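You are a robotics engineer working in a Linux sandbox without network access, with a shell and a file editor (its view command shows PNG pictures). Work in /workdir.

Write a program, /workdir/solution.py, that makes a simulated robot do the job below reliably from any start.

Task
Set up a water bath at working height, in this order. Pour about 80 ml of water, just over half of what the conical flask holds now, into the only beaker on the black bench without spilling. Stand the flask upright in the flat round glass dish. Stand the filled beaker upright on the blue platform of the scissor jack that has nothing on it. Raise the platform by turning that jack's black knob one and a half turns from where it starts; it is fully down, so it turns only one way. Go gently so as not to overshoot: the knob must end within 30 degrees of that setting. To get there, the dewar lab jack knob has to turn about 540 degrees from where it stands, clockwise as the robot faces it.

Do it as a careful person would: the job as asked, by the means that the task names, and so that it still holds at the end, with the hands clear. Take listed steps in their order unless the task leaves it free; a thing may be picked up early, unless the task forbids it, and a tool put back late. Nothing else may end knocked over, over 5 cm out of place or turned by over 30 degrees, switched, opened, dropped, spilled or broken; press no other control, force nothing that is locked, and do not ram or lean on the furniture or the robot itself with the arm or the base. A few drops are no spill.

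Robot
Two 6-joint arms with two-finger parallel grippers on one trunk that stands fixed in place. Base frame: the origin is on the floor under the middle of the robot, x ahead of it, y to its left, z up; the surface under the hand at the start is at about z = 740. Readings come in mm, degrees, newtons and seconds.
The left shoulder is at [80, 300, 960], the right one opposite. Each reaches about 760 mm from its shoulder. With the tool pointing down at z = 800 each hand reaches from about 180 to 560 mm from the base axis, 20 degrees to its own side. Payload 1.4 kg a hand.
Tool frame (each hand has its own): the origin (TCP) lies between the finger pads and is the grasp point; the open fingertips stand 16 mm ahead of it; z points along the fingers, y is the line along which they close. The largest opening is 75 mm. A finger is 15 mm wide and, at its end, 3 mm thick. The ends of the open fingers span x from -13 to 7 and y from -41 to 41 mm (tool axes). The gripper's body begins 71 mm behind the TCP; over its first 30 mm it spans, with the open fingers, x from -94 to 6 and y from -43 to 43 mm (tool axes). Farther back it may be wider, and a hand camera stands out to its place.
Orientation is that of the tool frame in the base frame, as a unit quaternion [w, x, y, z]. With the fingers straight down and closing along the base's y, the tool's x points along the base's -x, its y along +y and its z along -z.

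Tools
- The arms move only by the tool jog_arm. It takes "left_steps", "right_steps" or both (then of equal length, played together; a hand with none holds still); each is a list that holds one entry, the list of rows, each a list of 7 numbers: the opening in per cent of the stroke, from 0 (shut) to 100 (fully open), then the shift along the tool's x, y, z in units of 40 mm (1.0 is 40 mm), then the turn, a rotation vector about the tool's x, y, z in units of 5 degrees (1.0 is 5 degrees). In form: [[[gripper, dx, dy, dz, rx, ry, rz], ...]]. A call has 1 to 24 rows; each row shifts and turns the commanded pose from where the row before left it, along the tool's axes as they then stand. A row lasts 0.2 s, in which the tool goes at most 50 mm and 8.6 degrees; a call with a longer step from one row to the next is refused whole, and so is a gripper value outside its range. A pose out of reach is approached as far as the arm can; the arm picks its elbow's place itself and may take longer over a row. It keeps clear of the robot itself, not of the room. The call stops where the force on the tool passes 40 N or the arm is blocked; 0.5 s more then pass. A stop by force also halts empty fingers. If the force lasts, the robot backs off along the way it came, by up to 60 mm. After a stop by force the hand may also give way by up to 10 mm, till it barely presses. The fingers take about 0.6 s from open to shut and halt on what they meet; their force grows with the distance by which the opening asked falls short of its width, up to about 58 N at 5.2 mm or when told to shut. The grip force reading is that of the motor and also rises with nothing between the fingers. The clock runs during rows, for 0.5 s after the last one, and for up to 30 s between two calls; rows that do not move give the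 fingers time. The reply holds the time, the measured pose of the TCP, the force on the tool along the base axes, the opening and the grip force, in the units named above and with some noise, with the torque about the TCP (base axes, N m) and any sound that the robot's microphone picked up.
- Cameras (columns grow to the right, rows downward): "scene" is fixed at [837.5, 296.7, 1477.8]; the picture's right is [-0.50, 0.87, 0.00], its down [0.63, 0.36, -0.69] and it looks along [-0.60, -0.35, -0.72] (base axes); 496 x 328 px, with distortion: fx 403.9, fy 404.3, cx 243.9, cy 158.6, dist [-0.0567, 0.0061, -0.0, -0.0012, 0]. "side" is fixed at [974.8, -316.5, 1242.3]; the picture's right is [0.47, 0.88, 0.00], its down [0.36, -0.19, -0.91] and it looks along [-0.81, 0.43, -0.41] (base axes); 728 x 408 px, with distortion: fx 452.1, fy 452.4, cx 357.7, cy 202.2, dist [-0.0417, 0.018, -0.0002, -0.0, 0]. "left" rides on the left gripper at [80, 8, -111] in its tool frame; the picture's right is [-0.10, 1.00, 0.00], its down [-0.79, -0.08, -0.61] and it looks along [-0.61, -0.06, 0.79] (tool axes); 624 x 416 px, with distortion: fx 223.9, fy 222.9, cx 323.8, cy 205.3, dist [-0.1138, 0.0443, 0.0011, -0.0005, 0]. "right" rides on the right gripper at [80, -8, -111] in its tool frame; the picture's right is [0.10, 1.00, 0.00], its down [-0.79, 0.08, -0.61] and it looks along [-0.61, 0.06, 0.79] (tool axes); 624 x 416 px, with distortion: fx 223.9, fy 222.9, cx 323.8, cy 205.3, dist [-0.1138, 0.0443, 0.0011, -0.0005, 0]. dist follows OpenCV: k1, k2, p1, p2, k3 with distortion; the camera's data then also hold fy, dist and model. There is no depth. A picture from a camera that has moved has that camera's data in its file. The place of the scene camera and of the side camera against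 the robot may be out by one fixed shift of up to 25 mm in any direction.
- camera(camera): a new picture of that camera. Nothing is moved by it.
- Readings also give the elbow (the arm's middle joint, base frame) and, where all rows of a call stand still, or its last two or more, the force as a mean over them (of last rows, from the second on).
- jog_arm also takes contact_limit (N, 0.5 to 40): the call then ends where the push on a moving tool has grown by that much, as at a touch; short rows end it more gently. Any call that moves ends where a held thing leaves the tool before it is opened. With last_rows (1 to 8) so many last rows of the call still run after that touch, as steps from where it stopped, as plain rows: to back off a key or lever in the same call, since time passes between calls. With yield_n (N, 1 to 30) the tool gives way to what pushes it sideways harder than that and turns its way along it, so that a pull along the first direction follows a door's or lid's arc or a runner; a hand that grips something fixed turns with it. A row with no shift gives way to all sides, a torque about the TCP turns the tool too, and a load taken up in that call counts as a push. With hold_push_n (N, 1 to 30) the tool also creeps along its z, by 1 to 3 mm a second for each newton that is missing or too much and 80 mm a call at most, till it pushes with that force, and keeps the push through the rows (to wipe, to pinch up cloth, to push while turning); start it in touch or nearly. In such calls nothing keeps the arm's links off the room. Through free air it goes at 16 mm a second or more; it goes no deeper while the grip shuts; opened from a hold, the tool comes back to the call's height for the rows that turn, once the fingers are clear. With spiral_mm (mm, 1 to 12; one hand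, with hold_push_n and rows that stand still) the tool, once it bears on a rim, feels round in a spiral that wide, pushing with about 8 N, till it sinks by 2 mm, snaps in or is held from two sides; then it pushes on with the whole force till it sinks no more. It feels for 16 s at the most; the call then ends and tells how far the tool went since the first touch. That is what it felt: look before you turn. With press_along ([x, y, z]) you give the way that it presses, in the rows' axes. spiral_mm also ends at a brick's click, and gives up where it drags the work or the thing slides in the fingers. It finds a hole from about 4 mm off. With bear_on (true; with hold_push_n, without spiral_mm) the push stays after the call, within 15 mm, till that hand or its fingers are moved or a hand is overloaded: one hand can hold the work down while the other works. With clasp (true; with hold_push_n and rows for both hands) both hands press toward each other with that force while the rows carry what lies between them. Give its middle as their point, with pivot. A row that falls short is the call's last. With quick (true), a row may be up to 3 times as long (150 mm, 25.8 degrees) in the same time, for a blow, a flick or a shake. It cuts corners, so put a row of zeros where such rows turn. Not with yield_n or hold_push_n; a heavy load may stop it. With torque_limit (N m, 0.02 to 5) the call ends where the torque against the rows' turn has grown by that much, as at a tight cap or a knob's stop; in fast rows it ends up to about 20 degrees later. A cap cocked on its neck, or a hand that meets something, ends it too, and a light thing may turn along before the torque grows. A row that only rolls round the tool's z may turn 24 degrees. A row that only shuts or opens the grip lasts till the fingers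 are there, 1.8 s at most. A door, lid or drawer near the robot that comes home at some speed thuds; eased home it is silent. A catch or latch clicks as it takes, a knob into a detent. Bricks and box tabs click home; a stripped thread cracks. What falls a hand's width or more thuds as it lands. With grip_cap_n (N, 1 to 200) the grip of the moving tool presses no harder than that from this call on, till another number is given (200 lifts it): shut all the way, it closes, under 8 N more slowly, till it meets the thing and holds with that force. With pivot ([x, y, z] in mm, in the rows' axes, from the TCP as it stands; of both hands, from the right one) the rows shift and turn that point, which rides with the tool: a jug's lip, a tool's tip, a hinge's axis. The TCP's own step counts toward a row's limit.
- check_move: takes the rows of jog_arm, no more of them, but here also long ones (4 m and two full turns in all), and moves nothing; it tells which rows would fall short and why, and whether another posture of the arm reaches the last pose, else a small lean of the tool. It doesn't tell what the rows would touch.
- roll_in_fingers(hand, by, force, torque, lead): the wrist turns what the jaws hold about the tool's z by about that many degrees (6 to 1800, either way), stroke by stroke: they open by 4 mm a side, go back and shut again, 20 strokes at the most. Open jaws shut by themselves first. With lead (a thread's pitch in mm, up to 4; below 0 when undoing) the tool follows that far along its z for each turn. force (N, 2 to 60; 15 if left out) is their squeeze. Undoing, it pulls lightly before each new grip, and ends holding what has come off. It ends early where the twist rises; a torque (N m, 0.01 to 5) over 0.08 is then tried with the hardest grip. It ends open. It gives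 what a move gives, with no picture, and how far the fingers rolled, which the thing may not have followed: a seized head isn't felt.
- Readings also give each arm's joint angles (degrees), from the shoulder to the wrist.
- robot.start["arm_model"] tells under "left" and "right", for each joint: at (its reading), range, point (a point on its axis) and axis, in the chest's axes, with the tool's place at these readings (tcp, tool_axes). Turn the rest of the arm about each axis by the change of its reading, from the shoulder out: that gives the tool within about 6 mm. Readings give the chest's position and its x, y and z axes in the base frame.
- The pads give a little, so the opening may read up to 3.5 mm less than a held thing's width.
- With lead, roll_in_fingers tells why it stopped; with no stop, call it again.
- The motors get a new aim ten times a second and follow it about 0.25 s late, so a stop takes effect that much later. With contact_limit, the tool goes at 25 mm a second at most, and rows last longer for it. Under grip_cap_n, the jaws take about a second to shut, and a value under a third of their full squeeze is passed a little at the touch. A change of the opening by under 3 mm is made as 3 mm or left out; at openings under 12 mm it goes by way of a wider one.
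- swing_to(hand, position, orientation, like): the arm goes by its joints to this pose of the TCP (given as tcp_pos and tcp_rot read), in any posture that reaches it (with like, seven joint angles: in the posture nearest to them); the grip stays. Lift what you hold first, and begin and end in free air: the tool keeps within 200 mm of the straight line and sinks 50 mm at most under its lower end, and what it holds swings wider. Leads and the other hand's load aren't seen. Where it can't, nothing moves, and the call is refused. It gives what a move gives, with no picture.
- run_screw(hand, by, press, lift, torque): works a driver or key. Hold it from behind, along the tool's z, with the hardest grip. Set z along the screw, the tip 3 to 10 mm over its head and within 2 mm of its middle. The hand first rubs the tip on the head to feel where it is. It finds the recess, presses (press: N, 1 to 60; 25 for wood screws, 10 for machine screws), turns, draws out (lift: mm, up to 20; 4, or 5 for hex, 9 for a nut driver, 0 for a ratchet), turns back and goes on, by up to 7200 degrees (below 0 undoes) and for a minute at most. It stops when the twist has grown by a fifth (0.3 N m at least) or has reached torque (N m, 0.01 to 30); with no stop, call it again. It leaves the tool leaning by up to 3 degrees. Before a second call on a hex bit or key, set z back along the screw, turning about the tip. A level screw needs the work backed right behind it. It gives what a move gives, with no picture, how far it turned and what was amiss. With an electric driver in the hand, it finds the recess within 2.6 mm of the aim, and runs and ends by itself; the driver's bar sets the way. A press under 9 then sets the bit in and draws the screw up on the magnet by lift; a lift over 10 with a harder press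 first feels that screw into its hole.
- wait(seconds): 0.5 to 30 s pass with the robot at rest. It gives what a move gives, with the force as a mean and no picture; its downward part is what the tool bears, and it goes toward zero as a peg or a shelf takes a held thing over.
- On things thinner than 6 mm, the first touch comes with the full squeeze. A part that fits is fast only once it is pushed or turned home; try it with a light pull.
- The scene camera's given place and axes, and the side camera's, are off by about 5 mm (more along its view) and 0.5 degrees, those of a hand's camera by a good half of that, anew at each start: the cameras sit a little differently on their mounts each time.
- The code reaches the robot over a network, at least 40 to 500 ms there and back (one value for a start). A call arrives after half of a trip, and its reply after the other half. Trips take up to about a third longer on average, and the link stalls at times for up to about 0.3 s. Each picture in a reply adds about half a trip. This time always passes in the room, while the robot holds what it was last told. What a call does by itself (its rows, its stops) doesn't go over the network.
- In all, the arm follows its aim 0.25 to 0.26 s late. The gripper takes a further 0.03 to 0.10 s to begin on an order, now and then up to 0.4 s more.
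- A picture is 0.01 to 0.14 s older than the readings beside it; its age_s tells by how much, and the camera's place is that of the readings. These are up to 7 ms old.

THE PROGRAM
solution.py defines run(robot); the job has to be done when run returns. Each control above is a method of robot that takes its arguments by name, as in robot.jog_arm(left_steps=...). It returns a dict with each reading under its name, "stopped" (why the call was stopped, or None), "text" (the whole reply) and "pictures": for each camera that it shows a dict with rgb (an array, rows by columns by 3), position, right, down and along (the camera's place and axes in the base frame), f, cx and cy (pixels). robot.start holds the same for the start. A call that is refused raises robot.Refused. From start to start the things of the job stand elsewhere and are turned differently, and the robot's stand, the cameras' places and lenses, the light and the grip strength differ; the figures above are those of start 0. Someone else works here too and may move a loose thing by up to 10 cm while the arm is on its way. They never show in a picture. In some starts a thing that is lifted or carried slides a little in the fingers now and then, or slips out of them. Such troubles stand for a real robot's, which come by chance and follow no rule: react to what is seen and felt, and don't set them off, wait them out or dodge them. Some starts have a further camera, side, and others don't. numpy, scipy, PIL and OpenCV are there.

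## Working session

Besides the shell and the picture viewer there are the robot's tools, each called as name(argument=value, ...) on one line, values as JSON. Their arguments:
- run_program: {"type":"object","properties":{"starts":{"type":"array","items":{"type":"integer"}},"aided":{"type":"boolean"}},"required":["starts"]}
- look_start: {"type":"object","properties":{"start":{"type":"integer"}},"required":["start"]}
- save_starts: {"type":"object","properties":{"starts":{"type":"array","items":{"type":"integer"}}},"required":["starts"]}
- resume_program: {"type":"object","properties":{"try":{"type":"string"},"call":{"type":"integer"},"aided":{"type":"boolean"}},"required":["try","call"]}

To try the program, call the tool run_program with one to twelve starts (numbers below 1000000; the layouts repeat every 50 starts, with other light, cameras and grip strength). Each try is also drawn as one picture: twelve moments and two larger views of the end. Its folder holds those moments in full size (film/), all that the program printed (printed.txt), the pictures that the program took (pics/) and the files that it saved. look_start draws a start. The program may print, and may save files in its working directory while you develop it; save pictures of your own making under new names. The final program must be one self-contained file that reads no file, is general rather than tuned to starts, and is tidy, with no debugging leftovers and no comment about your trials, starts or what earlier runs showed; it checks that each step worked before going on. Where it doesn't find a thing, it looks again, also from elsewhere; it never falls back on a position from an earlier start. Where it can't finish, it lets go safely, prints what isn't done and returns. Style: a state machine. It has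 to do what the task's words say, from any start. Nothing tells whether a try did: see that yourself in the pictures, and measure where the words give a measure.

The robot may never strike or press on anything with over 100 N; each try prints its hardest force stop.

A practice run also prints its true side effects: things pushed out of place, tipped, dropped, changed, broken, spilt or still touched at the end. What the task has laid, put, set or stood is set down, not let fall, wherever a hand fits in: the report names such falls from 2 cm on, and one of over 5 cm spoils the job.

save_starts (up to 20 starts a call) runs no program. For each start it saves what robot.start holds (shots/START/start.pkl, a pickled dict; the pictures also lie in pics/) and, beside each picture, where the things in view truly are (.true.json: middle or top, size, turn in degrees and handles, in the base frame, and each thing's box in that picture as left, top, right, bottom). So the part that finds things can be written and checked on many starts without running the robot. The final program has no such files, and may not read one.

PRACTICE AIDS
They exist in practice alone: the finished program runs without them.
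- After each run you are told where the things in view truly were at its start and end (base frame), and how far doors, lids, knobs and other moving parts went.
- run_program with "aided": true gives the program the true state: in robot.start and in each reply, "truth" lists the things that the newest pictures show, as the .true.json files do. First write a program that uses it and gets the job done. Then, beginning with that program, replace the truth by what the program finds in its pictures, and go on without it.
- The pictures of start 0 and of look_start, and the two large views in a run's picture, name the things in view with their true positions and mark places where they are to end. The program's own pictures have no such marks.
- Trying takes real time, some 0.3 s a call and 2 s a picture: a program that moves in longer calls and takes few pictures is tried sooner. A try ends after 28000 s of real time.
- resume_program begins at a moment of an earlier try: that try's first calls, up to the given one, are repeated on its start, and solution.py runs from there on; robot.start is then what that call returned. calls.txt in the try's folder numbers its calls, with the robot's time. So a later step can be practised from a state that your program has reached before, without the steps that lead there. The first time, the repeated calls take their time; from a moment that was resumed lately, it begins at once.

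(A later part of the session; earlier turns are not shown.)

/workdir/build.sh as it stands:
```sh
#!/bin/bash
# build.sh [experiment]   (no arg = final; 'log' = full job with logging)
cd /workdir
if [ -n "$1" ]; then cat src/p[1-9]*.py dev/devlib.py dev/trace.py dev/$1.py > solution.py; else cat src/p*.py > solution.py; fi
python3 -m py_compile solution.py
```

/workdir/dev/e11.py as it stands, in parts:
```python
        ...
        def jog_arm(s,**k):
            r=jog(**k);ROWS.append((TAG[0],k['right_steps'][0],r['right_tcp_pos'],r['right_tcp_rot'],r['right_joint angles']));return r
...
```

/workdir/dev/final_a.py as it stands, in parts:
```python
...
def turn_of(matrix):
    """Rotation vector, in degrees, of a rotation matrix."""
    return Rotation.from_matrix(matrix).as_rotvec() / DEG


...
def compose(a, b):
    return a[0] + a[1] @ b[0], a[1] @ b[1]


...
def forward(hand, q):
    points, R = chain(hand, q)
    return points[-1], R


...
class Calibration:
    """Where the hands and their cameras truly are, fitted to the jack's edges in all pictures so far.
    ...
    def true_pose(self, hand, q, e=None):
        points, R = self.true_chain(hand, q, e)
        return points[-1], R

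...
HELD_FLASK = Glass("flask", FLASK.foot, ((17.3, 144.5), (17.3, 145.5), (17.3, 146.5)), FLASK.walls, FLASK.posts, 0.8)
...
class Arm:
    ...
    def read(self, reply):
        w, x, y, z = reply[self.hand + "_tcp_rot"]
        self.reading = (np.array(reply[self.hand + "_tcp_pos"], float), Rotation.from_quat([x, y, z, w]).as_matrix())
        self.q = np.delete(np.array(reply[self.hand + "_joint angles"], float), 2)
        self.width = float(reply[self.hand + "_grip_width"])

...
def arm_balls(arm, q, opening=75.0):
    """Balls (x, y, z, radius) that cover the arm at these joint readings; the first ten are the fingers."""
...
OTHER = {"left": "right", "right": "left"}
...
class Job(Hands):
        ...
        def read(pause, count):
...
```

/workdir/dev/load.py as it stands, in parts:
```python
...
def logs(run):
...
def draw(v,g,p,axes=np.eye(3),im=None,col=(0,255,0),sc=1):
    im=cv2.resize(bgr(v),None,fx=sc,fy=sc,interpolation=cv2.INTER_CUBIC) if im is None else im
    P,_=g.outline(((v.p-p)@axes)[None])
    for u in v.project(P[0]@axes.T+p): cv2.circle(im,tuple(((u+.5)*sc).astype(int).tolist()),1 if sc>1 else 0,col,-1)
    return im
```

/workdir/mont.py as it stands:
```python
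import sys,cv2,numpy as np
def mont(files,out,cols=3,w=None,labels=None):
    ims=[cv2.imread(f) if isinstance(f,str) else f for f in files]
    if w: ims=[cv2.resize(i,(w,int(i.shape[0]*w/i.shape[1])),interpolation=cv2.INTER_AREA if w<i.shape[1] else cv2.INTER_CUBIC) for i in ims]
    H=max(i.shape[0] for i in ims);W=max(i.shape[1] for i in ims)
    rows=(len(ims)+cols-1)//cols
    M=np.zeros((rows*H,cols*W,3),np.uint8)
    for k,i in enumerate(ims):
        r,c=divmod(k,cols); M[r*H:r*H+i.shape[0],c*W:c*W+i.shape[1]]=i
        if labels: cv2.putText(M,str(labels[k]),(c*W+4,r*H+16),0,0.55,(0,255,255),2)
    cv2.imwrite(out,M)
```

View /workdir/v/a.png

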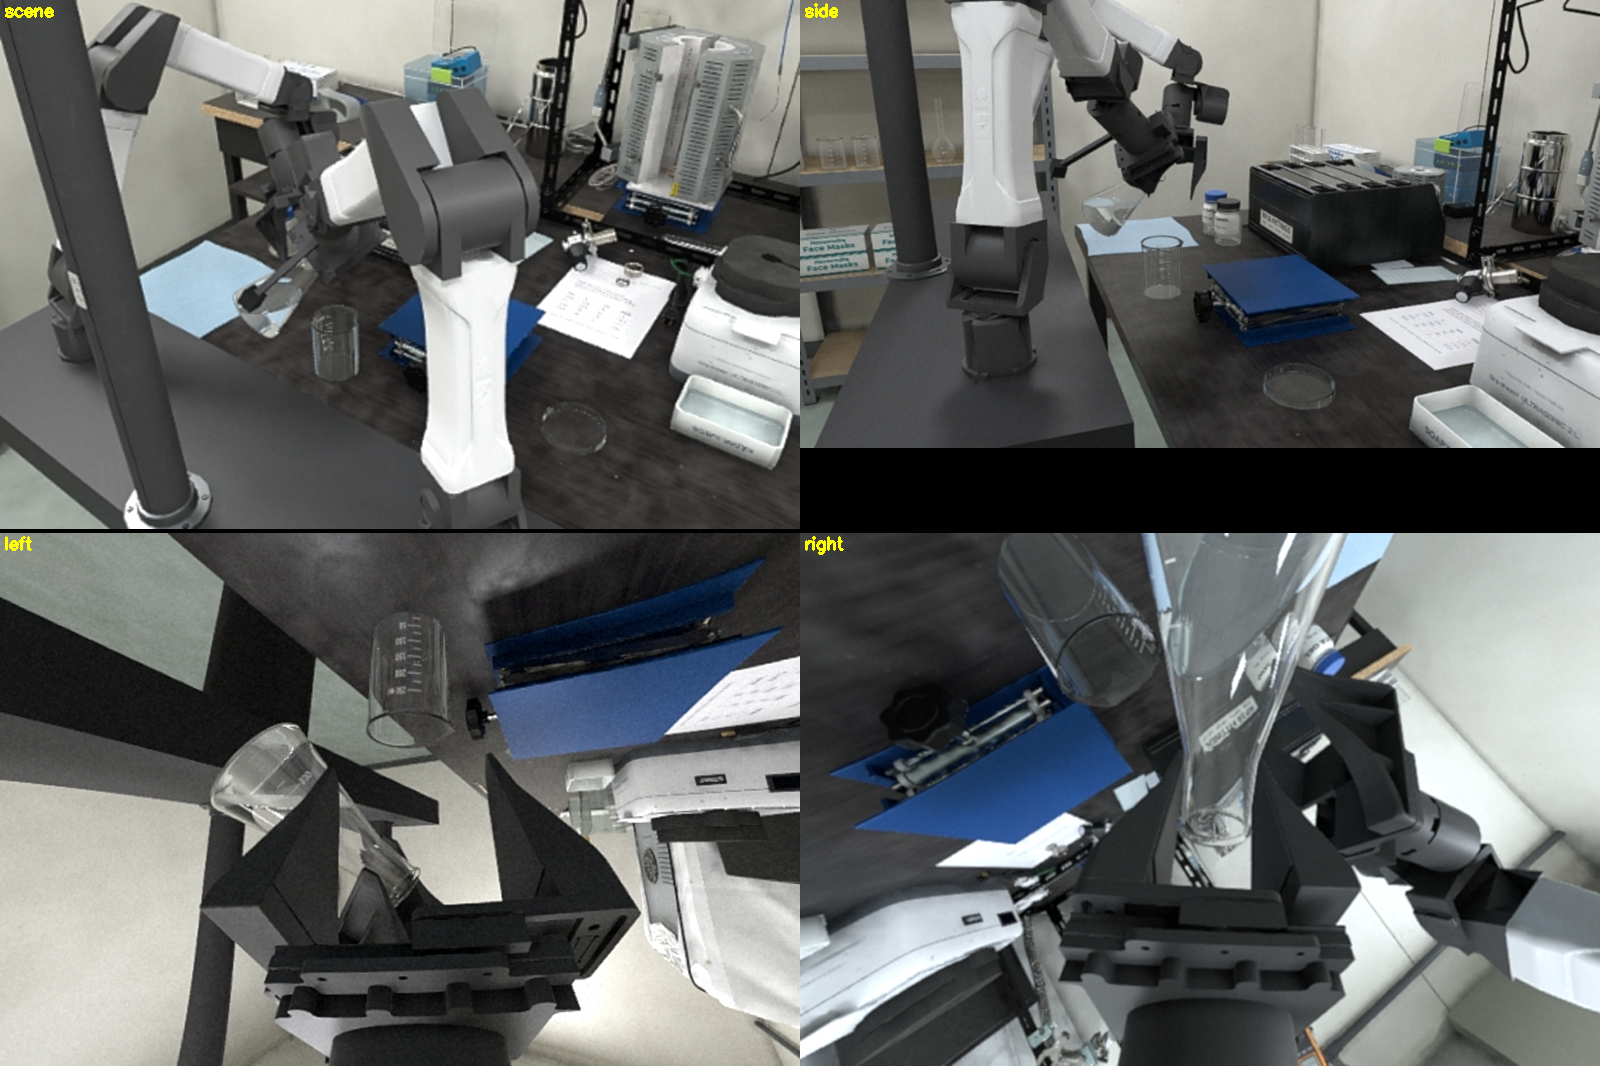

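```bash
cd /workdir && cat > dev/stops.py <<'E'
exec(open('/workdir/dev/load.py').read())
import re
rows=[]
for d in sorted(glob.glob('runs/*/log.pkl')):
    n=int(d.split('/')[1][:3])
    if n<int(sys.argv[1]): continue
    try: D=pickle.load(open(d,'rb'))
    except Exception as e: continue
    if not isinstance(D,dict): continue
    best=(0,)
    for i,r in enumerate(D['q']):
        if r['stopped']: print('STOP',d.split('/')[1],round(r['t'],1),r['hand'],r['tag'][-40:],str(r['stopped'])[:70])
        if r['cmd'] is None or r['stopped']: continue
        a,b=forward(r['hand'],r['cmd']),forward(r['hand'],r['q'])
        dev=np.linalg.norm(a[0]-b[0]);ang=np.linalg.norm(turn_of(a[1].T@b[1]))
        if 'pour' in r['tag'] and 'carry' in r['tag'] or 'check_grip' in r['tag']:
            if dev>best[0]: best=(round(dev,1),round(ang,1),r['tag'][-30:],round(r['t']))
    rows.append((best,d.split('/')[1]))
for b in sorted(rows,reverse=True)[:12]: print(b)
print(np.percentile([b[0][0] for b in rows],[10,50,90]))
E
python3 dev/stops.py 39
```

```text
STOP 043_start147 118.6 right pour/carry stopped in row 9 (right hand): the held thing left the tool; the comma
STOP 044_start107 297.9 right stand_flask/aim_at_dish/carry stopped in row 8 (right hand): the held thing left the tool; the comma
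STOP 045_start155 115.0 right pour/carry stopped in row 12 (right hand): the held thing left the tool; the comm
STOP 046_start156 96.2 right pour/take stopped in row 7 (right hand): the held thing left the tool; the comma
STOP 046_start161 261.6 right stand_flask/aim_at_dish/carry stopped in row 14 (right hand): the held thing left the tool; the comm
STOP 046_start163 310.2 right stand_flask/aim_at_dish/carry stopped in row 6 (right hand): the held thing left the tool; the comma
STOP 046_start164 334.8 left stand_beaker/stand/lower/carry stopped in row 8 (left hand): the held thing left the tool; the comman
STOP 051_start164 336.6 left carry stopped in row 15 (left hand): the held thing left the tool; the comma
STOP 054_start168 121.4 right pour/take stopped in row 7 (right hand): the held thing left the tool; the comma
STOP 054_start168 219.5 right pour/carry stopped in row 3 (right hand): the held thing left the tool; the comma
STOP 057_start179 99.0 right pour/carry stopped in row 3 (right hand): the held thing left the tool; the comma
STOP 057_start181 384.7 left stand_beaker/stand/lower/carry stopped in row 3 (left hand): the held thing left the tool; the comman
STOP 057_start185 149.5 right pour/carry stopped in row 3 (right hand): the held thing left the tool; the comma
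STOP 059_start239 116.9 right pour/check_grip stopped in row 2 (right hand): the arm was blocked; the commanded pose
STOP 059_start239 806.5 left withdraw out of reach
((np.float64(43.9), np.float64(6.2), 'pour/carry', 322), '054_start168')
((np.float64(43.6), np.float64(6.5), 'pour/take/check_grip', 138), '054_start170')
((np.float64(43.0), np.float64(6.4), 'pour/take/check_grip', 97), '044_start109')
((np.float64(42.9), np.float64(6.1), 'pour/take/check_grip', 98), '046_start166')
((np.float64(42.8), np.float64(6.4), 'pour/take/check_grip', 108), '046_start159')
((np.float64(42.6), np.float64(6.4), 'pour/take/check_grip', 98), '045_start109')
((np.float64(42.3), np.float64(6.1), 'pour/take/check_grip', 98), '046_start164')
((np.float64(41.3), np.float64(6.1), 'pour/carry', 103), '054_start164')
((np.float64(41.1), np.float64(6.0), 'pour/carry', 110), '054_start172')
((np.float64(41.0), np.float64(6.2), 'pour/take/check_grip', 196), '044_start149')
((np.float64(40.8), np.float64(6.2), 'pour/take/check_grip', 135), '039_start128')
((np.float64(40.7), np.float64(6.0), 'pour/take/check_grip', 125), '041_start138')
[21.34 36.4  41.09]
```

```bash
cd /workdir && cat > dev/armgap.py <<'E'
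exec(open('/workdir/dev/load.py').read())
class A: pass
def balls(hand,q,e,w):
    a=A();a.hand=hand;a.calibration=Calibration();a.calibration.errors[hand]=e;return arm_balls(a,q,w)
def gap(b1,b2):
    d=np.linalg.norm(b1[:,None,:3]-b2[None,:,:3],axis=2)-b1[:,3:4]-b2[None,:,3]
    i=np.unravel_index(d.argmin(),d.shape);return round(float(d.min()),1),int(i[0]),int(i[1])
Z=np.zeros(18)
out=[]
for d in sorted(glob.glob('runs/*/log.pkl')):
    n=int(d.split('/')[1][:3])
    if n<int(sys.argv[1]): continue
    try: D=pickle.load(open(d,'rb'))
    except Exception as e: continue
    if not isinstance(D,dict): continue
    last={};best=None
    for r in D['q']:
        last[r['hand']]=r
        if len(last)<2 or r['cmd'] is None: continue
        h=r['hand'];o=last[OTHER[h]];e=D['errors']
        g=(gap(balls(h,r['cmd'],Z,r['width']),balls(o['hand'],o['q'],Z,o['width'])),gap(balls(h,r['q'],Z,r['width']),balls(o['hand'],o['q'],Z,o['width'])),gap(balls(h,r['q'],e[h],r['width']),balls(o['hand'],o['q'],e[o['hand']],o['width'])))
        if n==59 and 111<r['t']<127: print(round(r['t'],1),r['tag'][-20:],'cmd',g[0],'read',g[1],'cal',g[2])
        if best is None or g[0][0]<best[0][0][0]: best=(g,round(r['t']),r['tag'][-22:])
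    if best: out.append((best,d.split('/')[1]))
for b in sorted(out)[:14]: print(b)
print(np.percentile([b[0][0][0][0] for b in out],[10,25,50,90]),len(out))
E
python3 dev/armgap.py 43
```

```text
111.8 pour/carry cmd (63.1, 0, 9) read (66.8, 0, 9) cal (79.9, 0, 4)
113.1 pour/carry cmd (33.9, 0, 9) read (30.5, 0, 9) cal (43.5, 0, 9)
114.3 pour/carry cmd (13.6, 0, 9) read (18.5, 0, 9) cal (34.0, 1, 9)
115.3 pour/carry cmd (10.5, 0, 9) read (22.3, 0, 9) cal (38.3, 1, 9)
116.9 pour/check_grip cmd (38.3, 0, 9) read (38.2, 0, 9) cal (53.3, 1, 9)
118.3 pour cmd (39.3, 9, 0) read (38.1, 9, 0) cal (53.0, 9, 1)
122.4 pour/fill/tip_to cmd (32.9, 0, 6) read (28.7, 0, 6) cal (24.5, 0, 5)
123.4 pour/fill cmd (44.2, 0, 6) read (39.2, 0, 5) cal (38.9, 0, 5)
125.9 pour/fill/tip_to cmd (43.1, 0, 6) read (39.0, 0, 5) cal (39.2, 0, 5)
((((-2.8, 0, 9), (12.0, 0, 9), (35.1, 1, 9)), 208, 'pour/carry'), '045_start155')
((((-0.8, 9, 4), (12.9, 9, 4), (19.3, 9, 4)), 226, 'pour/fill/tip_to'), '055_start177')
((((5.3, 9, 9), (10.2, 9, 9), (24.6, 9, 8)), 291, 'pour/fill/tip_to'), '057_start185')
((((10.5, 0, 9), (22.3, 0, 9), (38.3, 1, 9)), 115, 'pour/carry'), '059_start239')
((((11.3, 0, 5), (13.8, 0, 5), (29.7, 0, 5)), 166, 'pour/fill/tip_to'), '046_start163')
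((((11.9, 0, 9), (15.3, 0, 9), (27.4, 0, 9)), 128, 'pour/carry'), '054_start172')
((((13.8, 2, 5), (14.9, 2, 5), (33.7, 2, 5)), 538, 'turn_knob/stroke'), '045_start151')
((((14.0, 0, 9), (29.0, 1, 9), (41.7, 0, 5)), 192, 'pour/tip_to'), '045_start152')
((((14.4, 9, 9), (27.4, 9, 8), (38.0, 9, 6)), 226, 'pour/fill/tip_to'), '045_start150')
((((15.2, 9, 9), (27.3, 9, 8), (43.8, 4, 5)), 250, 'pour/fill/tip_to'), '045_start100')
((((17.2, 0, 9), (17.2, 0, 9), (28.7, 0, 9)), 106, 'pour/carry'), '046_start161')
((((19.7, 3, 5), (20.7, 3, 5), (35.4, 11, 5)), 514, 'turn_knob/stroke'), '054_start170')
((((19.8, 0, 9), (29.7, 0, 9), (27.8, 0, 9)), 301, 'pour/carry'), '043_start147')
((((20.1, 0, 6), (20.3, 0, 6), (22.1, 0, 5)), 147, 'pour/fill/tip_to'), '045_start154')
[13.04 20.5  25.9  36.44] 57
```

```bash
cd /workdir && sed -n 80,86p runs/059_start239/calls.txt; python3 - <<'E'
exec(open('/workdir/dev/load.py').read())
D=pickle.load(open('runs/059_start239/log.pkl','rb'))
for r in D['q']:
    if 112<r['t']<118:
        a,b=forward(r['hand'],r['cmd']),forward(r['hand'],r['q']);print(round(r['t'],1),(r['cmd']-r['q']).round(1),(a[0]-b[0]).round(1),np.linalg.norm(turn_of(a[1].T@b[1])).round(1))
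E
cat > dev/e15.py <<'E'

AWAY=False
def show(tag,r): print(tag,r['time_s'],'R',r['right_tcp_pos'],r['right_contact_force'],'L',r['left_tcp_pos'],r['left_contact_force'],r['stopped'],'|',r['text'].split('\n')[-1][:150])
def run(robot):
    show('start',robot.start)
    if AWAY:
        show('left away',robot.jog_arm(left_steps=[[[100,0,0,-0.3,0,0,0]]*6]))
    for _ in range(2): show('rest',robot.jog_arm(right_steps=[[[0,0,0,0,0,0,0]]*2]))
E
./build.sh e15
```

```text
80 113.1 s jog_arm
81 114.3 s jog_arm
82 115.3 s jog_arm
83 116.9 s jog_arm
84 117.0 s camera
85 118.3 s jog_arm
86 118.4 s camera
113.1 [ 0.1 -0.6 -1.5 -2.6 -1.   1.9] [ 1.6 12.8 26.4] 5.7
114.3 [ 0.1 -0.4 -0.3 -3.7 -1.2  1.8] [ 0.8 11.6 19.4] 5.3
115.3 [-0.  -0.5 -0.3 -3.8 -1.3  1.8] [ 1.4 11.8 20.5] 5.5
116.9 [-0.1 -0.1 -0.   0.1 -0.   0.1] [ 0.3 -0.4  0.1] 0.1
```

resume_program(try="059_start239", call=82, aided=true)

```text
start 239: the program ran to its end; ended at 118 s after 2 calls; force stops 0; side effects: flask tipped; flask is still touched; picture: runs/061_start239/film.png
truly, at the start (base frame, mm): conical flask middle [527.0, -269.0, 812.0], turned -59.0 degrees; lab beaker middle [328.0, 82.0, 787.0], turned 160.0 degrees; petri dish middle [407.0, -271.0, 747.0], turned 83.0 degrees; dewar lab jack top top [480.0, -50.0, 796.0], turned -90.0 degrees; dewar lab jack knob middle [383.0, -50.0, 768.0], turned to -0.0 degrees (shut 0.0, open 5040.0); lid middle [540.0, 310.0, 829.0], turned -90.0 degrees; lid middle [540.0, 390.0, 829.0], turned -90.0 degrees; silica sand jar middle [540.0, 310.0, 786.0], turned -90.0 degrees; wiping cloth middle [357.0, 428.0, 741.0], its own corners [[234.0, 554.0, 741.0], [230.0, 315.0, 741.0], [471.0, 308.0, 741.0], [476.0, 547.0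, 741.0]], 100% lying open; silica gel jar middle [540.0, 390.0, 786.0], turned -90.0 degrees; soapy water tray middle [528.0, -450.0, 761.0], turned -90.0 degrees; front organiser lid middle [647.0, 227.0, 896.0], turned to -0.0 degrees (shut 0.0, open 100.0); dewar lab jack thrust collar middle [390.0, -50.0, 768.0], slid to -0.0 (shut -2.0, open 70.0); dewar lab jack upper inner arm middle [448.0, -50.0, 779.0], turned to -0.0 degrees (shut -2.0, open 62.0); dewar lab jack platform middle [480.0, -50.0, 793.0], slid to -0.0 (shut 0.0, open 126.0); dewar lab jack lower inner arm middle [436.0, -50.0, 764.0], turned to -0.0 degrees (shut -2.0, open 62.0)
truly, at the end (base frame, mm): conical flask middle [255.0, 125.0, 879.0], turned -30.0 degrees; lab beaker middle [328.0, 82.0, 787.0], turned 160.0 degrees; petri dish middle [407.0, -271.0, 747.0], turned 83.0 degrees; dewar lab jack top top [480.0, -50.0, 796.0], turned -90.0 degrees; dewar lab jack knob middle [383.0, -50.0, 768.0], turned to -0.0 degrees (shut 0.0, open 5040.0); dewar lab jack thrust collar middle [390.0, -50.0, 768.0], slid to -0.0 (shut -2.0, open 70.0); lid middle [540.0, 310.0, 829.0], turned -90.0 degrees; dewar lab jack upper inner arm middle [448.0, -50.0, 779.0], turned to -0.0 degrees (shut -2.0, open 62.0); silica sand jar middle [540.0, 310.0, 786.0], turned -90.0 degrees; dewar lab jack lower inner arm middle [436.0, -50.0, 764.0], turned to -0.0 degrees (shut -2.0, open 62.0); dewar lab jack platform middle [480.0, -50.0, 793.0], slid to -0.0 (shut 0.0, open 126.0); front organiser lid middle [647.0, 227.0, 896.0], turned to -0.0 degrees (shut 0.0, open 100.0); dewar lab jack upper outer arm middle [512.0, -50.0, 779.0], turned to -0.0 degrees (shut -2.0, open 62.0); lid middle [540.0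, 390.0, 829.0], turned -90.0 degrees; dewar lab jack middle [480.0, -50.0, 748.0], turned -90.0 degrees; dewar lab jack lower outer arm middle [524.0, -50.0, 764.0], turned to -0.0 degrees (shut -2.0, open 62.0)
truly, parts that move: dewar lab jack knob turns from 0 (shut) to 5040 (open) degrees: -0 at the start, -0 to -0 on the way, -0 at the end; front organiser lid turns from 0 (shut) to 100 (open) degrees: -0 at the start, -0 to -0 on the way, -0 at the end; dewar lab jack thrust collar slides from -2 (shut) to 70 (open) mm: -0 at the start, -0 to -0 on the way, -0 at the end; dewar lab jack upper inner arm turns from -2 (shut) to 62 (open) degrees: -0 at the start, -0 to -0 on the way, -0 at the end; dewar lab jack platform slides from 0 (shut) to 126 (open) mm: -0 at the start, -0 to -0 on the way, -0 at the end; dewar lab jack lower inner arm turns from -2 (shut) to 62 (open) degrees: -0 at the start, -0 to -0 on the way, -0 at the end; dewar lab jack upper outer arm turns from -2 (shut) to 62 (open) degrees: -0 at the start, -0 to -0 on the way, -0 at the end; dewar lab jack lower outer arm turns from -2 (shut) to 62 (open) degrees: -0 at the start, -0 to -0 on the way, -0 at the end
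start 115.3 R [283.7, 118.0, 977.7] [0.2, -1.6, 0.2] L [366.3, 167.5, 902.9] [-3.4, 0.0, 0.4] None | chest axes: [[1.0, 0.0, 0.0], [0.0, 1.0, 0.0], [0.0, 0.0, 1.0]]
rest 116.9 R [281.1, 108.2, 962.1] [-0.2, 0.0, -0.9] L [366.2, 167.3, 902.9] [0.9, -0.2, -0.7] stopped in row 2 (right hand): the arm was blocked; the commanded pose is now the measured one | stopped in row 2 (right hand): the arm was blocked; the commanded pose is now the measured one
rest 117.9 R [281.1, 108.2, 962.0] [-0.9, 0.9, -1.8] L [366.2, 167.3, 902.9] [-0.8, 0.4, -0.1] None | stops so far: 1
```

```bash
cd /workdir && sed -i 's/^AWAY=False/AWAY=True/' dev/e15.py && ./build.sh e15
```

```text
(no output)
```

resume_program(try="059_start239", call=82, aided=true)

```text
start 239: the program ran to its end; ended at 120 s after 3 calls; force stops 0; side effects: flask tipped; flask is still touched; picture: runs/062_start239/film.png
truly, at the start (base frame, mm): conical flask middle [527.0, -269.0, 812.0], turned -59.0 degrees; lab beaker middle [328.0, 82.0, 787.0], turned 160.0 degrees; petri dish middle [407.0, -271.0, 747.0], turned 83.0 degrees; dewar lab jack top top [480.0, -50.0, 796.0], turned -90.0 degrees; dewar lab jack knob middle [383.0, -50.0, 768.0], turned to -0.0 degrees (shut 0.0, open 5040.0); lid middle [540.0, 310.0, 829.0], turned -90.0 degrees; lid middle [540.0, 390.0, 829.0], turned -90.0 degrees; silica sand jar middle [540.0, 310.0, 786.0], turned -90.0 degrees; wiping cloth middle [357.0, 428.0, 741.0], its own corners [[234.0, 554.0, 741.0], [230.0, 315.0, 741.0], [471.0, 308.0, 741.0], [476.0, 547.0, 741.0]], 100% lying open; silica gel jar middle [540.0, 390.0, 786.0], turned -90.0 degrees; soapy water tray middle [528.0, -450.0, 761.0], turned -90.0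 degrees; front organiser lid middle [647.0, 227.0, 896.0], turned to -0.0 degrees (shut 0.0, open 100.0); dewar lab jack thrust collar middle [390.0, -50.0, 768.0], slid to -0.0 (shut -2.0, open 70.0); dewar lab jack upper inner arm middle [448.0, -50.0, 779.0], turned to -0.0 degrees (shut -2.0, open 62.0); dewar lab jack platform middle [480.0, -50.0, 793.0], slid to -0.0 (shut 0.0, open 126.0); dewar lab jack lower inner arm middle [436.0, -50.0, 764.0], turned to -0.0 degrees (shut -2.0, open 62.0)
truly, at the end (base frame, mm): conical flask middle [255.0, 125.0, 879.0], turned -30.0 degrees; lab beaker middle [328.0, 82.0, 787.0], turned 160.0 degrees; petri dish middle [407.0, -271.0, 747.0], turned 83.0 degrees; dewar lab jack top top [480.0, -50.0, 796.0], turned -90.0 degrees; dewar lab jack knob middle [383.0, -50.0, 768.0], turned to -0.0 degrees (shut 0.0, open 5040.0); lid middle [540.0, 310.0, 829.0], turned -90.0 degrees; dewar lab jack thrust collar middle [390.0, -50.0, 768.0], slid to -0.0 (shut -2.0, open 70.0); dewar lab jack upper inner arm middle [448.0, -50.0, 779.0], turned to -0.0 degrees (shut -2.0, open 62.0); silica sand jar middle [540.0, 310.0, 786.0], turned -90.0 degrees; dewar lab jack lower inner arm middle [436.0, -50.0, 764.0], turned to -0.0 degrees (shut -2.0, open 62.0); dewar lab jack platform middle [480.0, -50.0, 793.0], slid to -0.0 (shut 0.0, open 126.0); front organiser lid middle [647.0, 227.0, 896.0], turned to -0.0 degrees (shut 0.0, open 100.0); lid middle [540.0, 390.0, 829.0], turned -90.0 degrees; dewar lab jack middle [480.0, -50.0, 748.0], turned -90.0 degrees; dewar lab jack upper outer arm middle [512.0, -50.0, 779.0], turned to -0.0 degrees (shut -2.0, open 62.0); silica gel jar middle [540.0, 390.0, 786.0],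 turned -90.0 degrees
truly, parts that move: dewar lab jack knob turns from 0 (shut) to 5040 (open) degrees: -0 at the start, -0 to -0 on the way, -0 at the end; front organiser lid turns from 0 (shut) to 100 (open) degrees: -0 at the start, -0 to -0 on the way, -0 at the end; dewar lab jack thrust collar slides from -2 (shut) to 70 (open) mm: -0 at the start, -0 to -0 on the way, -0 at the end; dewar lab jack upper inner arm turns from -2 (shut) to 62 (open) degrees: -0 at the start, -0 to -0 on the way, -0 at the end; dewar lab jack platform slides from 0 (shut) to 126 (open) mm: -0 at the start, -0 to -0 on the way, -0 at the end; dewar lab jack lower inner arm turns from -2 (shut) to 62 (open) degrees: -0 at the start, -0 to -0 on the way, -0 at the end; dewar lab jack upper outer arm turns from -2 (shut) to 62 (open) degrees: -0 at the start, -0 to -0 on the way, -0 at the end; dewar lab jack lower outer arm turns from -2 (shut) to 62 (open) degrees: -0 at the start, -0 to -0 on the way, -0 at the end
start 115.3 R [283.7, 118.0, 977.7] [0.2, -1.6, 0.2] L [366.3, 167.5, 902.9] [-3.4, 0.0, 0.4] None | chest axes: [[1.0, 0.0, 0.0], [0.0, 1.0, 0.0], [0.0, 0.0, 1.0]]
left away 117.2 R [283.7, 117.9, 977.6] [-0.1, -0.2, -0.5] L [382.3, 203.3, 948.6] [-4.6, -0.8, -0.4] None | chest axes: [[1.0, 0.0, 0.0], [0.0, 1.0, 0.0], [0.0, 0.0, 1.0]]
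rest 118.7 R [281.1, 108.0, 961.7] [-0.5, -0.6, 0.2] L [382.2, 202.9, 948.8] [0.6, -0.6, 0.6] stopped in row 2 (right hand): the arm was blocked; the commanded pose is now the measured one | stopped in row 2 (right hand): the arm was blocked; the commanded pose is now the measured one
rest 119.8 R [281.1, 108.0, 961.7] [0.4, -0.1, -0.5] L [382.2, 203.0, 948.7] [0.2, 0.0, -0.1] None | stops so far: 1
```

```bash
cd /workdir && cat > dev/stops2.py <<'E'
exec(open('/workdir/dev/load.py').read())
rows=[]
for d in sorted(glob.glob('runs/*/log.pkl')):
    n=int(d.split('/')[1][:3])
    if n<int(sys.argv[1]): continue
    try: D=pickle.load(open(d,'rb'))
    except Exception as e: continue
    if not isinstance(D,dict) or not D['q']: continue
    c=Calibration();c.errors=D['errors'];M=[]
    for i,r in enumerate(D['q']):
        if r['cmd'] is None or r['stopped']: continue
        h=r['hand'];a,b,t=forward(h,r['cmd']),forward(h,r['q']),c.true_pose(h,r['q'])
        M.append((np.linalg.norm(turn_of(a[1].T@t[1])),np.linalg.norm(a[0]-t[0]),np.linalg.norm(turn_of(a[1].T@b[1])),np.linalg.norm(a[0]-b[0]),*abs(r['cmd']-r['q']),*abs(r['cmd']-r['q']-c.errors[h][:6]),r['t']))
    M=np.array(M);rows.append((d.split('/')[1],M.max(0)[:-1],M[M.argmax(0),-1]))
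    if n==59:
        for m in M:
            if 111<m[-1]<116 or m[0]>9.5: print('059',m.round(1))
names='trueang truepos readang readpos q0 q1 q2 q3 q4 q5 t0 t1 t2 t3 t4 t5'.split()
for k,nm in enumerate(names):
    top=sorted(rows,key=lambda r:-r[1][k])[:4]
    print(nm,[(r[0][:3]+r[0][9:],round(float(r[1][k]),1),int(r[2][k])) for r in top],'median %.1f'%np.median([r[1][k] for r in rows]))
E
python3 dev/stops2.py 33 | cut -c1-200 | tail -50
```

```text
059 [10.4 38.2  1.6 10.7  0.2  0.9  0.5  0.3  0.4  0.2  0.9  1.6  1.2  5.8  0.2  2.5 81.3]
059 [12.5 47.2  3.9 19.5  0.   0.7  0.8  2.4  0.2  0.   1.   1.4  1.4  7.9  0.5  2.7 89.7]
059 [12.2 46.7  3.6 18.4  0.2  0.6  0.9  2.1  0.6  0.   1.3  1.3  1.5  7.6  0.9  2.7 91.8]
059 [12.3 47.4  3.7 19.1  0.2  0.7  0.9  2.1  0.6  0.   1.3  1.4  1.5  7.6  0.9  2.7 92.8]
059 [13.5 55.4  5.  27.5  0.2  1.2  1.3  2.5  0.6  0.1  1.3  1.9  2.   8.   0.8  2.6 98.1]
059 [13.7 56.5  5.1 28.7  0.1  1.2  1.4  2.6  0.6  0.1  1.2  1.9  2.1  8.1  0.8  2.6 99.3]
059 [ 13.8  56.3   5.2  28.3   0.1   1.5   1.1   2.7   0.3   0.    1.2   2.1   1.7   8.2   0.5   2.7 100.6]
059 [ 12.9  47.4   4.2  18.9   0.    1.2   0.2   2.6   0.3   0.3   1.1   1.9   0.8   8.1   0.5   3.  101.8]
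059 [ 12.9  49.1   4.1  19.5   0.2   1.1   0.5   2.3   0.2   0.3   1.2   1.7   1.2   7.8   0.4   3.  103.1]
059 [ 13.1  49.4   4.3  19.2   0.2   1.3   0.4   2.1   0.2   0.7   1.2   2.    1.1   7.6   0.4   3.4 104.3]
059 [ 13.3  51.8   4.5  20.6   0.2   1.5   0.6   1.8   0.    0.8   1.3   2.1   1.3   7.4   0.2   3.6 105.6]
059 [ 14.3  59.6   5.6  27.5   0.3   0.7   1.4   2.8   0.2   1.    1.4   1.4   2.1   8.3   0.5   3.8 106.9]
059 [ 13.8  60.1   5.1  26.6   0.2   0.1   2.    1.9   0.2   1.7   1.3   0.8   2.7   7.4   0.    4.4 108.1]
059 [ 13.5  60.5   5.   25.4   0.3   0.2   1.7   2.    0.4   1.7   1.4   0.9   2.4   7.5   0.1   4.5 109.4]
059 [ 13.5  61.4   5.   24.9   0.5   0.4   1.3   2.3   0.4   1.7   1.5   1.1   1.9   7.8   0.2   4.5 110.6]
059 [ 13.5  63.5   5.1  25.9   0.4   0.3   1.3   2.7   0.6   1.5   1.4   1.    2.    8.2   0.4   4.3 111.8]
059 [ 14.   67.9   5.7  29.4   0.1   0.6   1.5   2.6   1.    1.9   1.2   1.2   2.2   8.1   0.8   4.7 113.1]
059 [ 13.6  62.    5.3  22.6   0.1   0.4   0.3   3.7   1.2   1.8   1.1   1.1   0.9   9.2   0.9   4.5 114.3]
059 [ 13.8  63.    5.5  23.7   0.    0.5   0.3   3.8   1.3   1.8   1.    1.1   1.    9.3   1.    4.5 115.3]
059 [  9.6  51.5   3.1  24.1   0.5   0.8   2.4   0.1   1.2   3.4   0.6   1.5   3.1   5.6   1.4   0.7 228.4]
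059 [  9.6  50.1   4.5  25.4   0.4   1.    1.2   2.5   1.3   5.5   0.7   1.6   1.8   8.    1.5   2.8 233.5]
059 [  9.5  47.9  17.5  72.3   1.7   2.    3.3   8.8   4.3   4.5   0.6   1.4   2.6   3.3   4.    1.7 245.1]
059 [  9.9  50.4  17.9  74.9   1.8   2.2   3.3   9.3   4.5   4.2   0.7   1.5   2.6   3.8   4.2   1.4 246.1]
059 [ 10.   49.1   3.4  23.4   0.2   1.5   1.2   0.6   0.4   0.1   1.2   2.2   1.8   6.1   0.6   2.6 413.3]
059 [  9.9  48.4   3.3  22.6   0.2   1.5   1.1   0.6   0.4   0.1   1.2   2.2   1.7   6.1   0.6   2.6 414.4]
059 [  9.9  47.5   3.3  22.1   0.1   1.5   1.    0.7   0.4   0.2   1.2   2.2   1.6   6.2   0.6   2.6 416.2]
059 [  9.6  40.1   3.   15.3   0.2   1.4   0.1   1.8   0.2   0.3   0.9   2.1   0.5   7.3   0.1   2.5 417.4]
059 [  9.6  39.    3.2  15.1   0.4   1.4   0.1   1.8   0.5   0.5   0.7   2.1   0.5   7.3   0.3   2.3 418.7]
trueang [('041139', 14.6, 113), ('059239', 14.3, 106), ('057176', 13.3, 304), ('047164', 12.5, 347)] median 8.1
truepos [('057185', 85.8, 256), ('057176', 83.7, 304), ('040135', 80.1, 177), ('041139', 78.4, 113)] median 50.8
readang [('059239', 17.9, 246), ('057176', 14.3, 304), ('036119', 7.7, 189), ('044103', 7.5, 157)] median 6.0
readpos [('057176', 92.2, 304), ('059239', 74.9, 246), ('036119', 60.0, 189), ('036127', 55.5, 122)] median 41.2
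q0 [('041140', 5.6, 2989), ('059239', 1.8, 246), ('041138', 1.6, 855), ('033110', 1.5, 579)] median 0.7
q1 [('057176', 4.2, 304), ('059239', 3.9, 273), ('045153', 3.2, 111), ('033110', 3.2, 548)] median 2.3
q2 [('041140', 8.7, 3396), ('059239', 6.2, 324), ('033127', 4.1, 640), ('035119', 3.8, 1506)] median 2.1
q3 [('059239', 10.0, 263), ('057176', 8.4, 304), ('041139', 5.8, 13), ('047164', 5.6, 345)] median 3.3
q4 [('059239', 4.5, 246), ('041140', 4.4, 2975), ('057180', 4.3, 295), ('038110', 3.7, 136)] median 2.8
q5 [('059239', 6.4, 248), ('041140', 3.6, 2565), ('036121', 2.6, 134), ('041138', 2.4, 855)] median 2.0
t0 [('041140', 5.5, 2989), ('059239', 2.8, 324), ('033110', 2.2, 579), ('038118', 1.9, 404)] median 1.2
t1 [('046163', 4.9, 166), ('059239', 4.6, 273), ('039126', 4.2, 183), ('039128', 4.1, 157)] median 3.2
t2 [('041140', 9.3, 3396), ('059239', 6.8, 324), ('033127', 5.2, 640), ('035118', 4.2, 545)] median 2.4
t3 [('041139', 9.7, 131), ('059239', 9.3, 115), ('041140', 9.2, 3401), ('057176', 9.0, 304)] median 4.8
t4 [('046157', 6.6, 143), ('044107', 6.6, 144), ('046161', 6.5, 150), ('044104', 5.7, 709)] median 3.2
t5 [('034114', 6.9, 614), ('050164', 6.8, 323), ('037114', 6.7, 176), ('052164', 6.7, 343)] median 3.5
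```

```bash
cd /workdir && cat > dev/stops3.py <<'E'
exec(open('/workdir/dev/load.py').read())
R=[];names='trueang truepos readang readpos q0 q1 q2 q3 q4 q5 t0 t1 t2 t3 t4 t5'.split();ID=[]
for d in sorted(glob.glob('runs/*/log.pkl')):
    n=int(d.split('/')[1][:3])
    if n<int(sys.argv[1]): continue
    try: D=pickle.load(open(d,'rb'))
    except Exception as e: continue
    if not isinstance(D,dict) or not D['q']: continue
    c=Calibration();c.errors=D['errors'];prev={}
    for i,r in enumerate(D['q']):
        h=r['hand'];p=prev.get(h);prev[h]=r
        if r['cmd'] is None or p is None or p['cmd'] is None: continue
        if r['stopped'] and 'blocked' in r['stopped']: r=p
        elif r['stopped'] or abs(r['cmd']-p['cmd']).max()>.05 or abs(r['q']-p['q']).max()>.3: continue
        a,b,t=forward(h,r['cmd']),forward(h,r['q']),c.true_pose(h,r['q'])
        R.append((np.linalg.norm(turn_of(a[1].T@t[1])),np.linalg.norm(a[0]-t[0]),np.linalg.norm(turn_of(a[1].T@b[1])),np.linalg.norm(a[0]-b[0]),*abs(r['cmd']-r['q']),*abs(r['cmd']-r['q']-c.errors[h][:6])))
        ID.append((d[5:8]+d[14:].split('/')[0],int(r['t']),r is p))
R=np.array(R);b=[i for i,x in enumerate(ID) if x[2]][0];print(len(R),ID[b])
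for k,nm in enumerate(names):
    o=np.argsort(-R[:,k]);seen=[];top=[]
    for i in o:
        if ID[i][0] not in seen: seen.append(ID[i][0]);top.append((ID[i][0],ID[i][1],round(float(R[i,k]),1)))
        if len(top)==4: break
    print(nm,'blocked %.1f rank %d'%(R[b,k],(R[:,k]>R[b,k]).sum()),top)
E
python3 dev/stops3.py 33 | cut -c1-200; sed -n 41,100p runs/059_start239/trace.txt | cut -c1-200
```

```text
9407 ('059239', 115, True)
trueang blocked 13.8 rank 1 [('041139', 90, 14.0), ('059239', 115, 13.8), ('047164', 343, 12.2), ('033110', 87, 10.5)]
truepos blocked 63.0 rank 2 [('041139', 196, 66.8), ('059239', 115, 63.0), ('045152', 93, 61.4), ('035120', 140, 60.5)]
readang blocked 5.5 rank 82 [('059239', 256, 9.8), ('037114', 90, 6.5), ('038114', 92, 6.5), ('054170', 137, 6.5)]
readpos blocked 23.7 rank 301 [('059239', 256, 46.3), ('034116', 143, 44.8), ('037118', 100, 43.9), ('035118', 101, 43.8)]
q0 blocked 0.0 rank 9074 [('041140', 3037, 4.9), ('041138', 856, 1.6), ('039124', 1022, 1.3), ('059239', 281, 1.2)]
q1 blocked 0.5 rank 5010 [('033127', 869, 2.9), ('041140', 1721, 2.6), ('034114', 351, 2.6), ('038114', 235, 2.5)]
q2 blocked 0.3 rank 5119 [('041140', 3415, 6.6), ('059239', 294, 4.4), ('033127', 641, 4.0), ('035119', 1507, 3.7)]
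q3 blocked 3.8 rank 19 [('059239', 256, 8.1), ('047164', 343, 5.0), ('037114', 157, 4.2), ('034114', 124, 4.2)]
q4 blocked 1.3 rank 151 [('059239', 318, 4.3), ('041140', 2973, 4.1), ('037110', 99, 2.7), ('038114', 105, 2.4)]
q5 blocked 1.8 rank 53 [('059239', 238, 4.7), ('041140', 2566, 3.6), ('041138', 856, 2.4), ('036127', 115, 2.0)]
t0 blocked 1.0 rank 1136 [('041140', 3037, 4.7), ('035120', 154, 1.8), ('035118', 249, 1.7), ('035123', 785, 1.7)]
t1 blocked 1.1 rank 2191 [('046163', 148, 3.8), ('034114', 351, 3.7), ('057176', 260, 3.6), ('045100', 265, 3.6)]
t2 blocked 1.0 rank 2156 [('041140', 3415, 7.2), ('059239', 294, 5.1), ('033127', 641, 5.1), ('055177', 654, 3.6)]
t3 blocked 9.3 rank 0 [('059239', 115, 9.3), ('041139', 106, 8.8), ('047164', 343, 6.8), ('057180', 157, 6.4)]
t4 blocked 1.0 rank 4531 [('044104', 358, 5.6), ('045154', 32, 5.4), ('046157', 107, 5.4), ('044107', 108, 5.3)]
t5 blocked 4.5 rank 451 [('034114', 505, 6.9), ('037114', 38, 6.7), ('047164', 318, 6.7), ('038114', 189, 6.6)]
  210 ML 76.6 floor 3.50 tilt 90.6 true 83
  210 ML 76.6 floor 3.50 tilt 90.6 true 83
  210 ML 77.5 floor 3.50 tilt 90.6 true 83
  210 fill [] -> True 
218 FIT flask foot shift [-6.2  0.  -3. ] ddip -3.0 m 0.24 true tilt 48
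218 FIT flask foot shift [-6.3  1.  -5. ] ddip -3.0 m 0.25 true tilt 48
218 FIT flask foot shift [59.6  1.  13.6] ddip 30.0 m 0.20 true tilt 48
218 pour [] -> put_flask_back 
    238 FIT flask foot shift [ 0.  1. -6.] ddip 0.0 m 0.12 true tilt 1
    238 FIT flask foot shift [  7.8  -1.  -32.6] ddip 3.0 m 0.17 true tilt 1
      246 touch_down ['right'] -> 768.0750888910095 
    246 lower ['right'] -> False 
    256 FIT flask foot shift [-5.8 -1.   6. ] ddip -3.0 m 0.21 true tilt 34
    256 FIT flask foot shift [  6.7  -1.  -11.7] ddip 3.0 m 0.13 true tilt 34
      264 touch_down ['right'] -> 755.1178420521452 
    264 lower ['right'] -> False 
    274 let_go ['right'] -> None [('conical', [535.0, -229.0, 812.0], 0), ('lab bea', [328.0, 82.0, 787.0], 0), ('petri d', [407.0, -271.0, 747.0], 0)]
  274 stand ['right'] -> None 
274 put_flask_back [] -> next_step 
    282 spot ['dish'] -> [ 518.6 -239.6  740. ] 
    285 spot ['dish'] -> [ 520.6 -241.1  740. ] 
  285 locate ['dish', 'right'] -> [ 520.6 -241.1  740. ] 
      289 spot ['flask'] -> None 
        291 spot ['flask'] -> None 
        294 spot ['flask'] -> None 
        298 spot ['flask'] -> None 
        353 survey !! Trouble('not found: the flask')
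      353 locate !! Trouble('not found: the flask')
    353 close_in !! Trouble('not found: the flask')
  353 take !! Trouble('not found: the flask')
353 stand_flask !! Trouble('not found: the flask')
  357 free_hand ['left'] -> None 
  358 free_hand ['right'] -> None 
  388 survey [] -> None {'beaker': [317.3, 77.7, 740.0], 'dish': [390.8, -278.5, 740.0], 'flask': [517.3, -239.5, 740.0]}
388 recover [] -> next_step 
    395 spot ['dish'] -> [ 390.51 -279.    740.  ] 
  395 locate ['dish', 'right'] -> [ 390.51 -279.    740.  ] 
      399 spot ['flask'] -> [ 518.51 -239.75  740.  ] 
    414 FIT flask foot shift [ 0. -1.  0.] ddip 0.0 m 1.07 true tilt 0
    414 FIT flask foot shift [  9.1   1.  -13.2] ddip 4.0 m 0.80 true tilt 0
    414 FIT flask foot shift [ 0. -1.  0.] ddip 0.0 m 1.33 true tilt 0
    414 check_grip ['right'] ->  [(34.6, np.float64(54.4))]
  414 take ['right', 'flask', 55] -> None [(34.6, np.float64(54.4))]
    426 FIT flask foot shift [0. 1. 3.] ddip 0.0 m 1.01 true tilt 0
    426 FIT flask foot shift [  9.    0.  -11.7] ddip 4.0 m 0.72 true tilt 0
    426 FIT flask foot shift [2.1 1.  0. ] ddip 1.0 m 1.29 true tilt 0
    426 check_grip ['right'] ->  [(34.6, np.float64(55.4))]
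    426 spot ['dish'] -> [ 392.01 -280.5   740.  ] 
  426 aim_at_dish ['right'] -> [ 392.01 -280.5   740.  ] 
    432 FIT flask foot shift [-0.  -1.   1.5] ddip 0.0 m 1.01 true tilt 1
    432 FIT flask foot shift [  9.1   1.  -13.2] ddip 4.0 m 0.87 true tilt 1
    432 FIT flask foot shift [ 1.  -1.5  0. ] ddip 0.5 m 1.27 true tilt 1
    432 check_grip ['right'] ->  [(34.6, np.float64(55.9))]
    432 spot ['dish'] -> None 
    440 touch_down ['right'] -> 753.4687079919429 
    468 let_go ['right'] -> None [('conical', [409.0, -272.0, 824.0], 2), ('lab bea', [328.0, 82.0, 787.0], 0), ('petri d', [408.0, -272.0, 747.0], 0)]
  468 seat_flask ['right'] -> None 
468 stand_flask [] -> check_flask 
474 LEAN m 1.15 [ 390.32 -281.16  751.5 ] [-1.  3.  0.] true 2
477 check_flask [] -> step_done 
```

```bash
cd /workdir; python3 - <<'E'
exec(open('/workdir/dev/load.py').read())
D=logs('059_start239')
ims=[];lab=[]
for l in D['views']:
    if l['thing']=='flask' and l['t']<260:
        im=draw(l['v'],HELD_FLASK,*compose(l['pose'],l['grasp']));ims.append(im);lab.append('%d w%.1f'%(l['t'],l['width']))
ims+=[cv2.imread('runs/058_start239/film/%s.png'%n) for n in ('04_155s','05_220s')];lab+=['155','220']
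mont(ims,'v/a.png',cols=3,w=624,labels=lab)
for r in D['q']:
    if 80<r['t']<100 and r['hand']=='right': print(round(r['t'],1),r['tag'][-16:],r['width'],r['gf'],r['pose'][0].round(0),[(t['centre'],t['tilt']) for t in r['truth'] or [] if t['name']=='conical flask'])
E
grep -h -A2 "FIT" runs/057_start17[5-8]/trace.txt runs/057_start18[0-3]/trace.txt | grep -B2 "check_grip.*(1[0-9]\.[0-9]" | head -40 | cut -c1-110
```

```text
80.3 ur/take/close_in 74.9 0.0 [ 479. -263.  862.] [([527.0, -269.0, 812.0], 0)]
81.3 ur/take/close_in 74.9 0.1 [ 482. -264.  867.] [([527.0, -269.0, 812.0], 0)]
82.3 ur/take/close_in 74.9 0.1 [ 482. -261.  867.] [([527.0, -269.0, 812.0], 0)]
84.8 ur/take/close_in 74.9 0.0 [ 512. -277.  858.] [([527.0, -269.0, 812.0], 0)]
85.8 ur/take/close_in 74.9 0.1 [ 513. -279.  858.] [([527.0, -269.0, 812.0], 0)]
86.9 ur/take/close_in 74.9 0.0 [ 508. -276.  855.] [([527.0, -269.0, 812.0], 0)]
88.1 pour/take 35.8 50.9 [ 509. -277.  856.] [([527.0, -268.0, 813.0], 0)]
89.7 pour/take 35.8 51.0 [ 509. -277.  857.] [([527.0, -268.0, 813.0], 0)]
91.8 pour/take 36.7 51.0 [ 512. -278.  893.] [([524.0, -268.0, 814.0], 2)]
92.8 /take/check_grip 36.7 50.8 [ 512. -278.  893.] [([524.0, -268.0, 814.0], 2)]
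98.1 pour/carry 36.7 51.4 [ 508. -278.  906.] [([519.0, -270.0, 826.0], 3)]
99.3 pour/carry 36.7 51.2 [ 508. -278.  948.] [([517.0, -270.0, 867.0], 3)]
    98 FIT flask foot shift [ 0.  -1.  -1.5] ddip 0.0 m 0.36 true tilt 1
    98 FIT flask foot shift [ -6.6  -1.  -16.5] ddip -3.0 m 0.06 true tilt 1
    98 check_grip ['right'] ->  [(35.2, np.float64(16.2))]
--
  120 FIT flask foot shift [0. 1. 3.] ddip 0.0 m 0.50 true tilt 55
  120 FIT flask foot shift [ -6.6  -1.  -16.5] ddip -3.0 m 0.09 true tilt 55
  120 check_grip ['right'] ->  [(35.2, np.float64(16.2))]
--
    139 FIT flask foot shift [ 5.8 -1.   3.2] ddip 3.0 m 0.40 true tilt 5
    139 FIT flask foot shift [  7.6   1.  -32.7] ddip 3.0 m 0.24 true tilt 5
    139 check_grip ['right'] ->  [(36.8, np.float64(15.1))]
--
  161 FIT flask foot shift [ 6.2 -1.  -5.8] ddip 3.0 m 0.19 true tilt 51
  161 FIT flask foot shift [ -0.   1. -33.] ddip 0.0 m 0.29 true tilt 51
  161 check_grip ['right'] ->  [(36.8, np.float64(15.1))]
--
    141 FIT flask foot shift [ 0. -1.  3.] ddip 0.0 m 0.32 true tilt 0
    141 FIT flask foot shift [ -6.9  -1.  -14.9] ddip -3.0 m 0.09 true tilt 0
    141 check_grip ['right'] ->  [(36.0, np.float64(15.0))]
--
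  165 FIT flask foot shift [5.9 1.  4.7] ddip 3.0 m 0.55 true tilt 52
  165 FIT flask foot shift [ -6.9   1.  -14.9] ddip -3.0 m 0.20 true tilt 52
  165 check_grip ['right'] ->  [(36.0, np.float64(15.0))]
--
    134 FIT flask foot shift [ 6.4  1.  -5.9] ddip 3.0 m 0.11 true tilt 3
    134 FIT flask foot shift [  0.  -1. -24.] ddip 0.0 m 0.24 true tilt 3
    134 check_grip ['right'] ->  [(37.1, np.float64(15.2))]
--
  157 FIT flask foot shift [-6.2  1.  -1.3] ddip -3.0 m 0.30 true tilt 52
  157 FIT flask foot shift [  7.3  -1.  -22.3] ddip 3.0 m 0.36 true tilt 52
  157 check_grip ['right'] ->  [(37.1, np.float64(15.2))]
--
    136 FIT flask foot shift [6.1 1.  0.2] ddip 3.0 m 0.26 true tilt 1
    136 FIT flask foot shift [ -6.9   1.  -14.9] ddip -3.0 m 0.09 true tilt 1
    136 check_grip ['right'] ->  [(35.2, np.float64(14.8))]
--
  158 FIT flask foot shift [-5.8  0.   4.6] ddip -3.0 m 0.45 true tilt 56
  158 FIT flask foot shift [ -6.7  -1.  -11.9] ddip -3.0 m 0.11 true tilt 56
  158 check_grip ['right'] ->  [(35.2, np.float64(14.8))]
--
```

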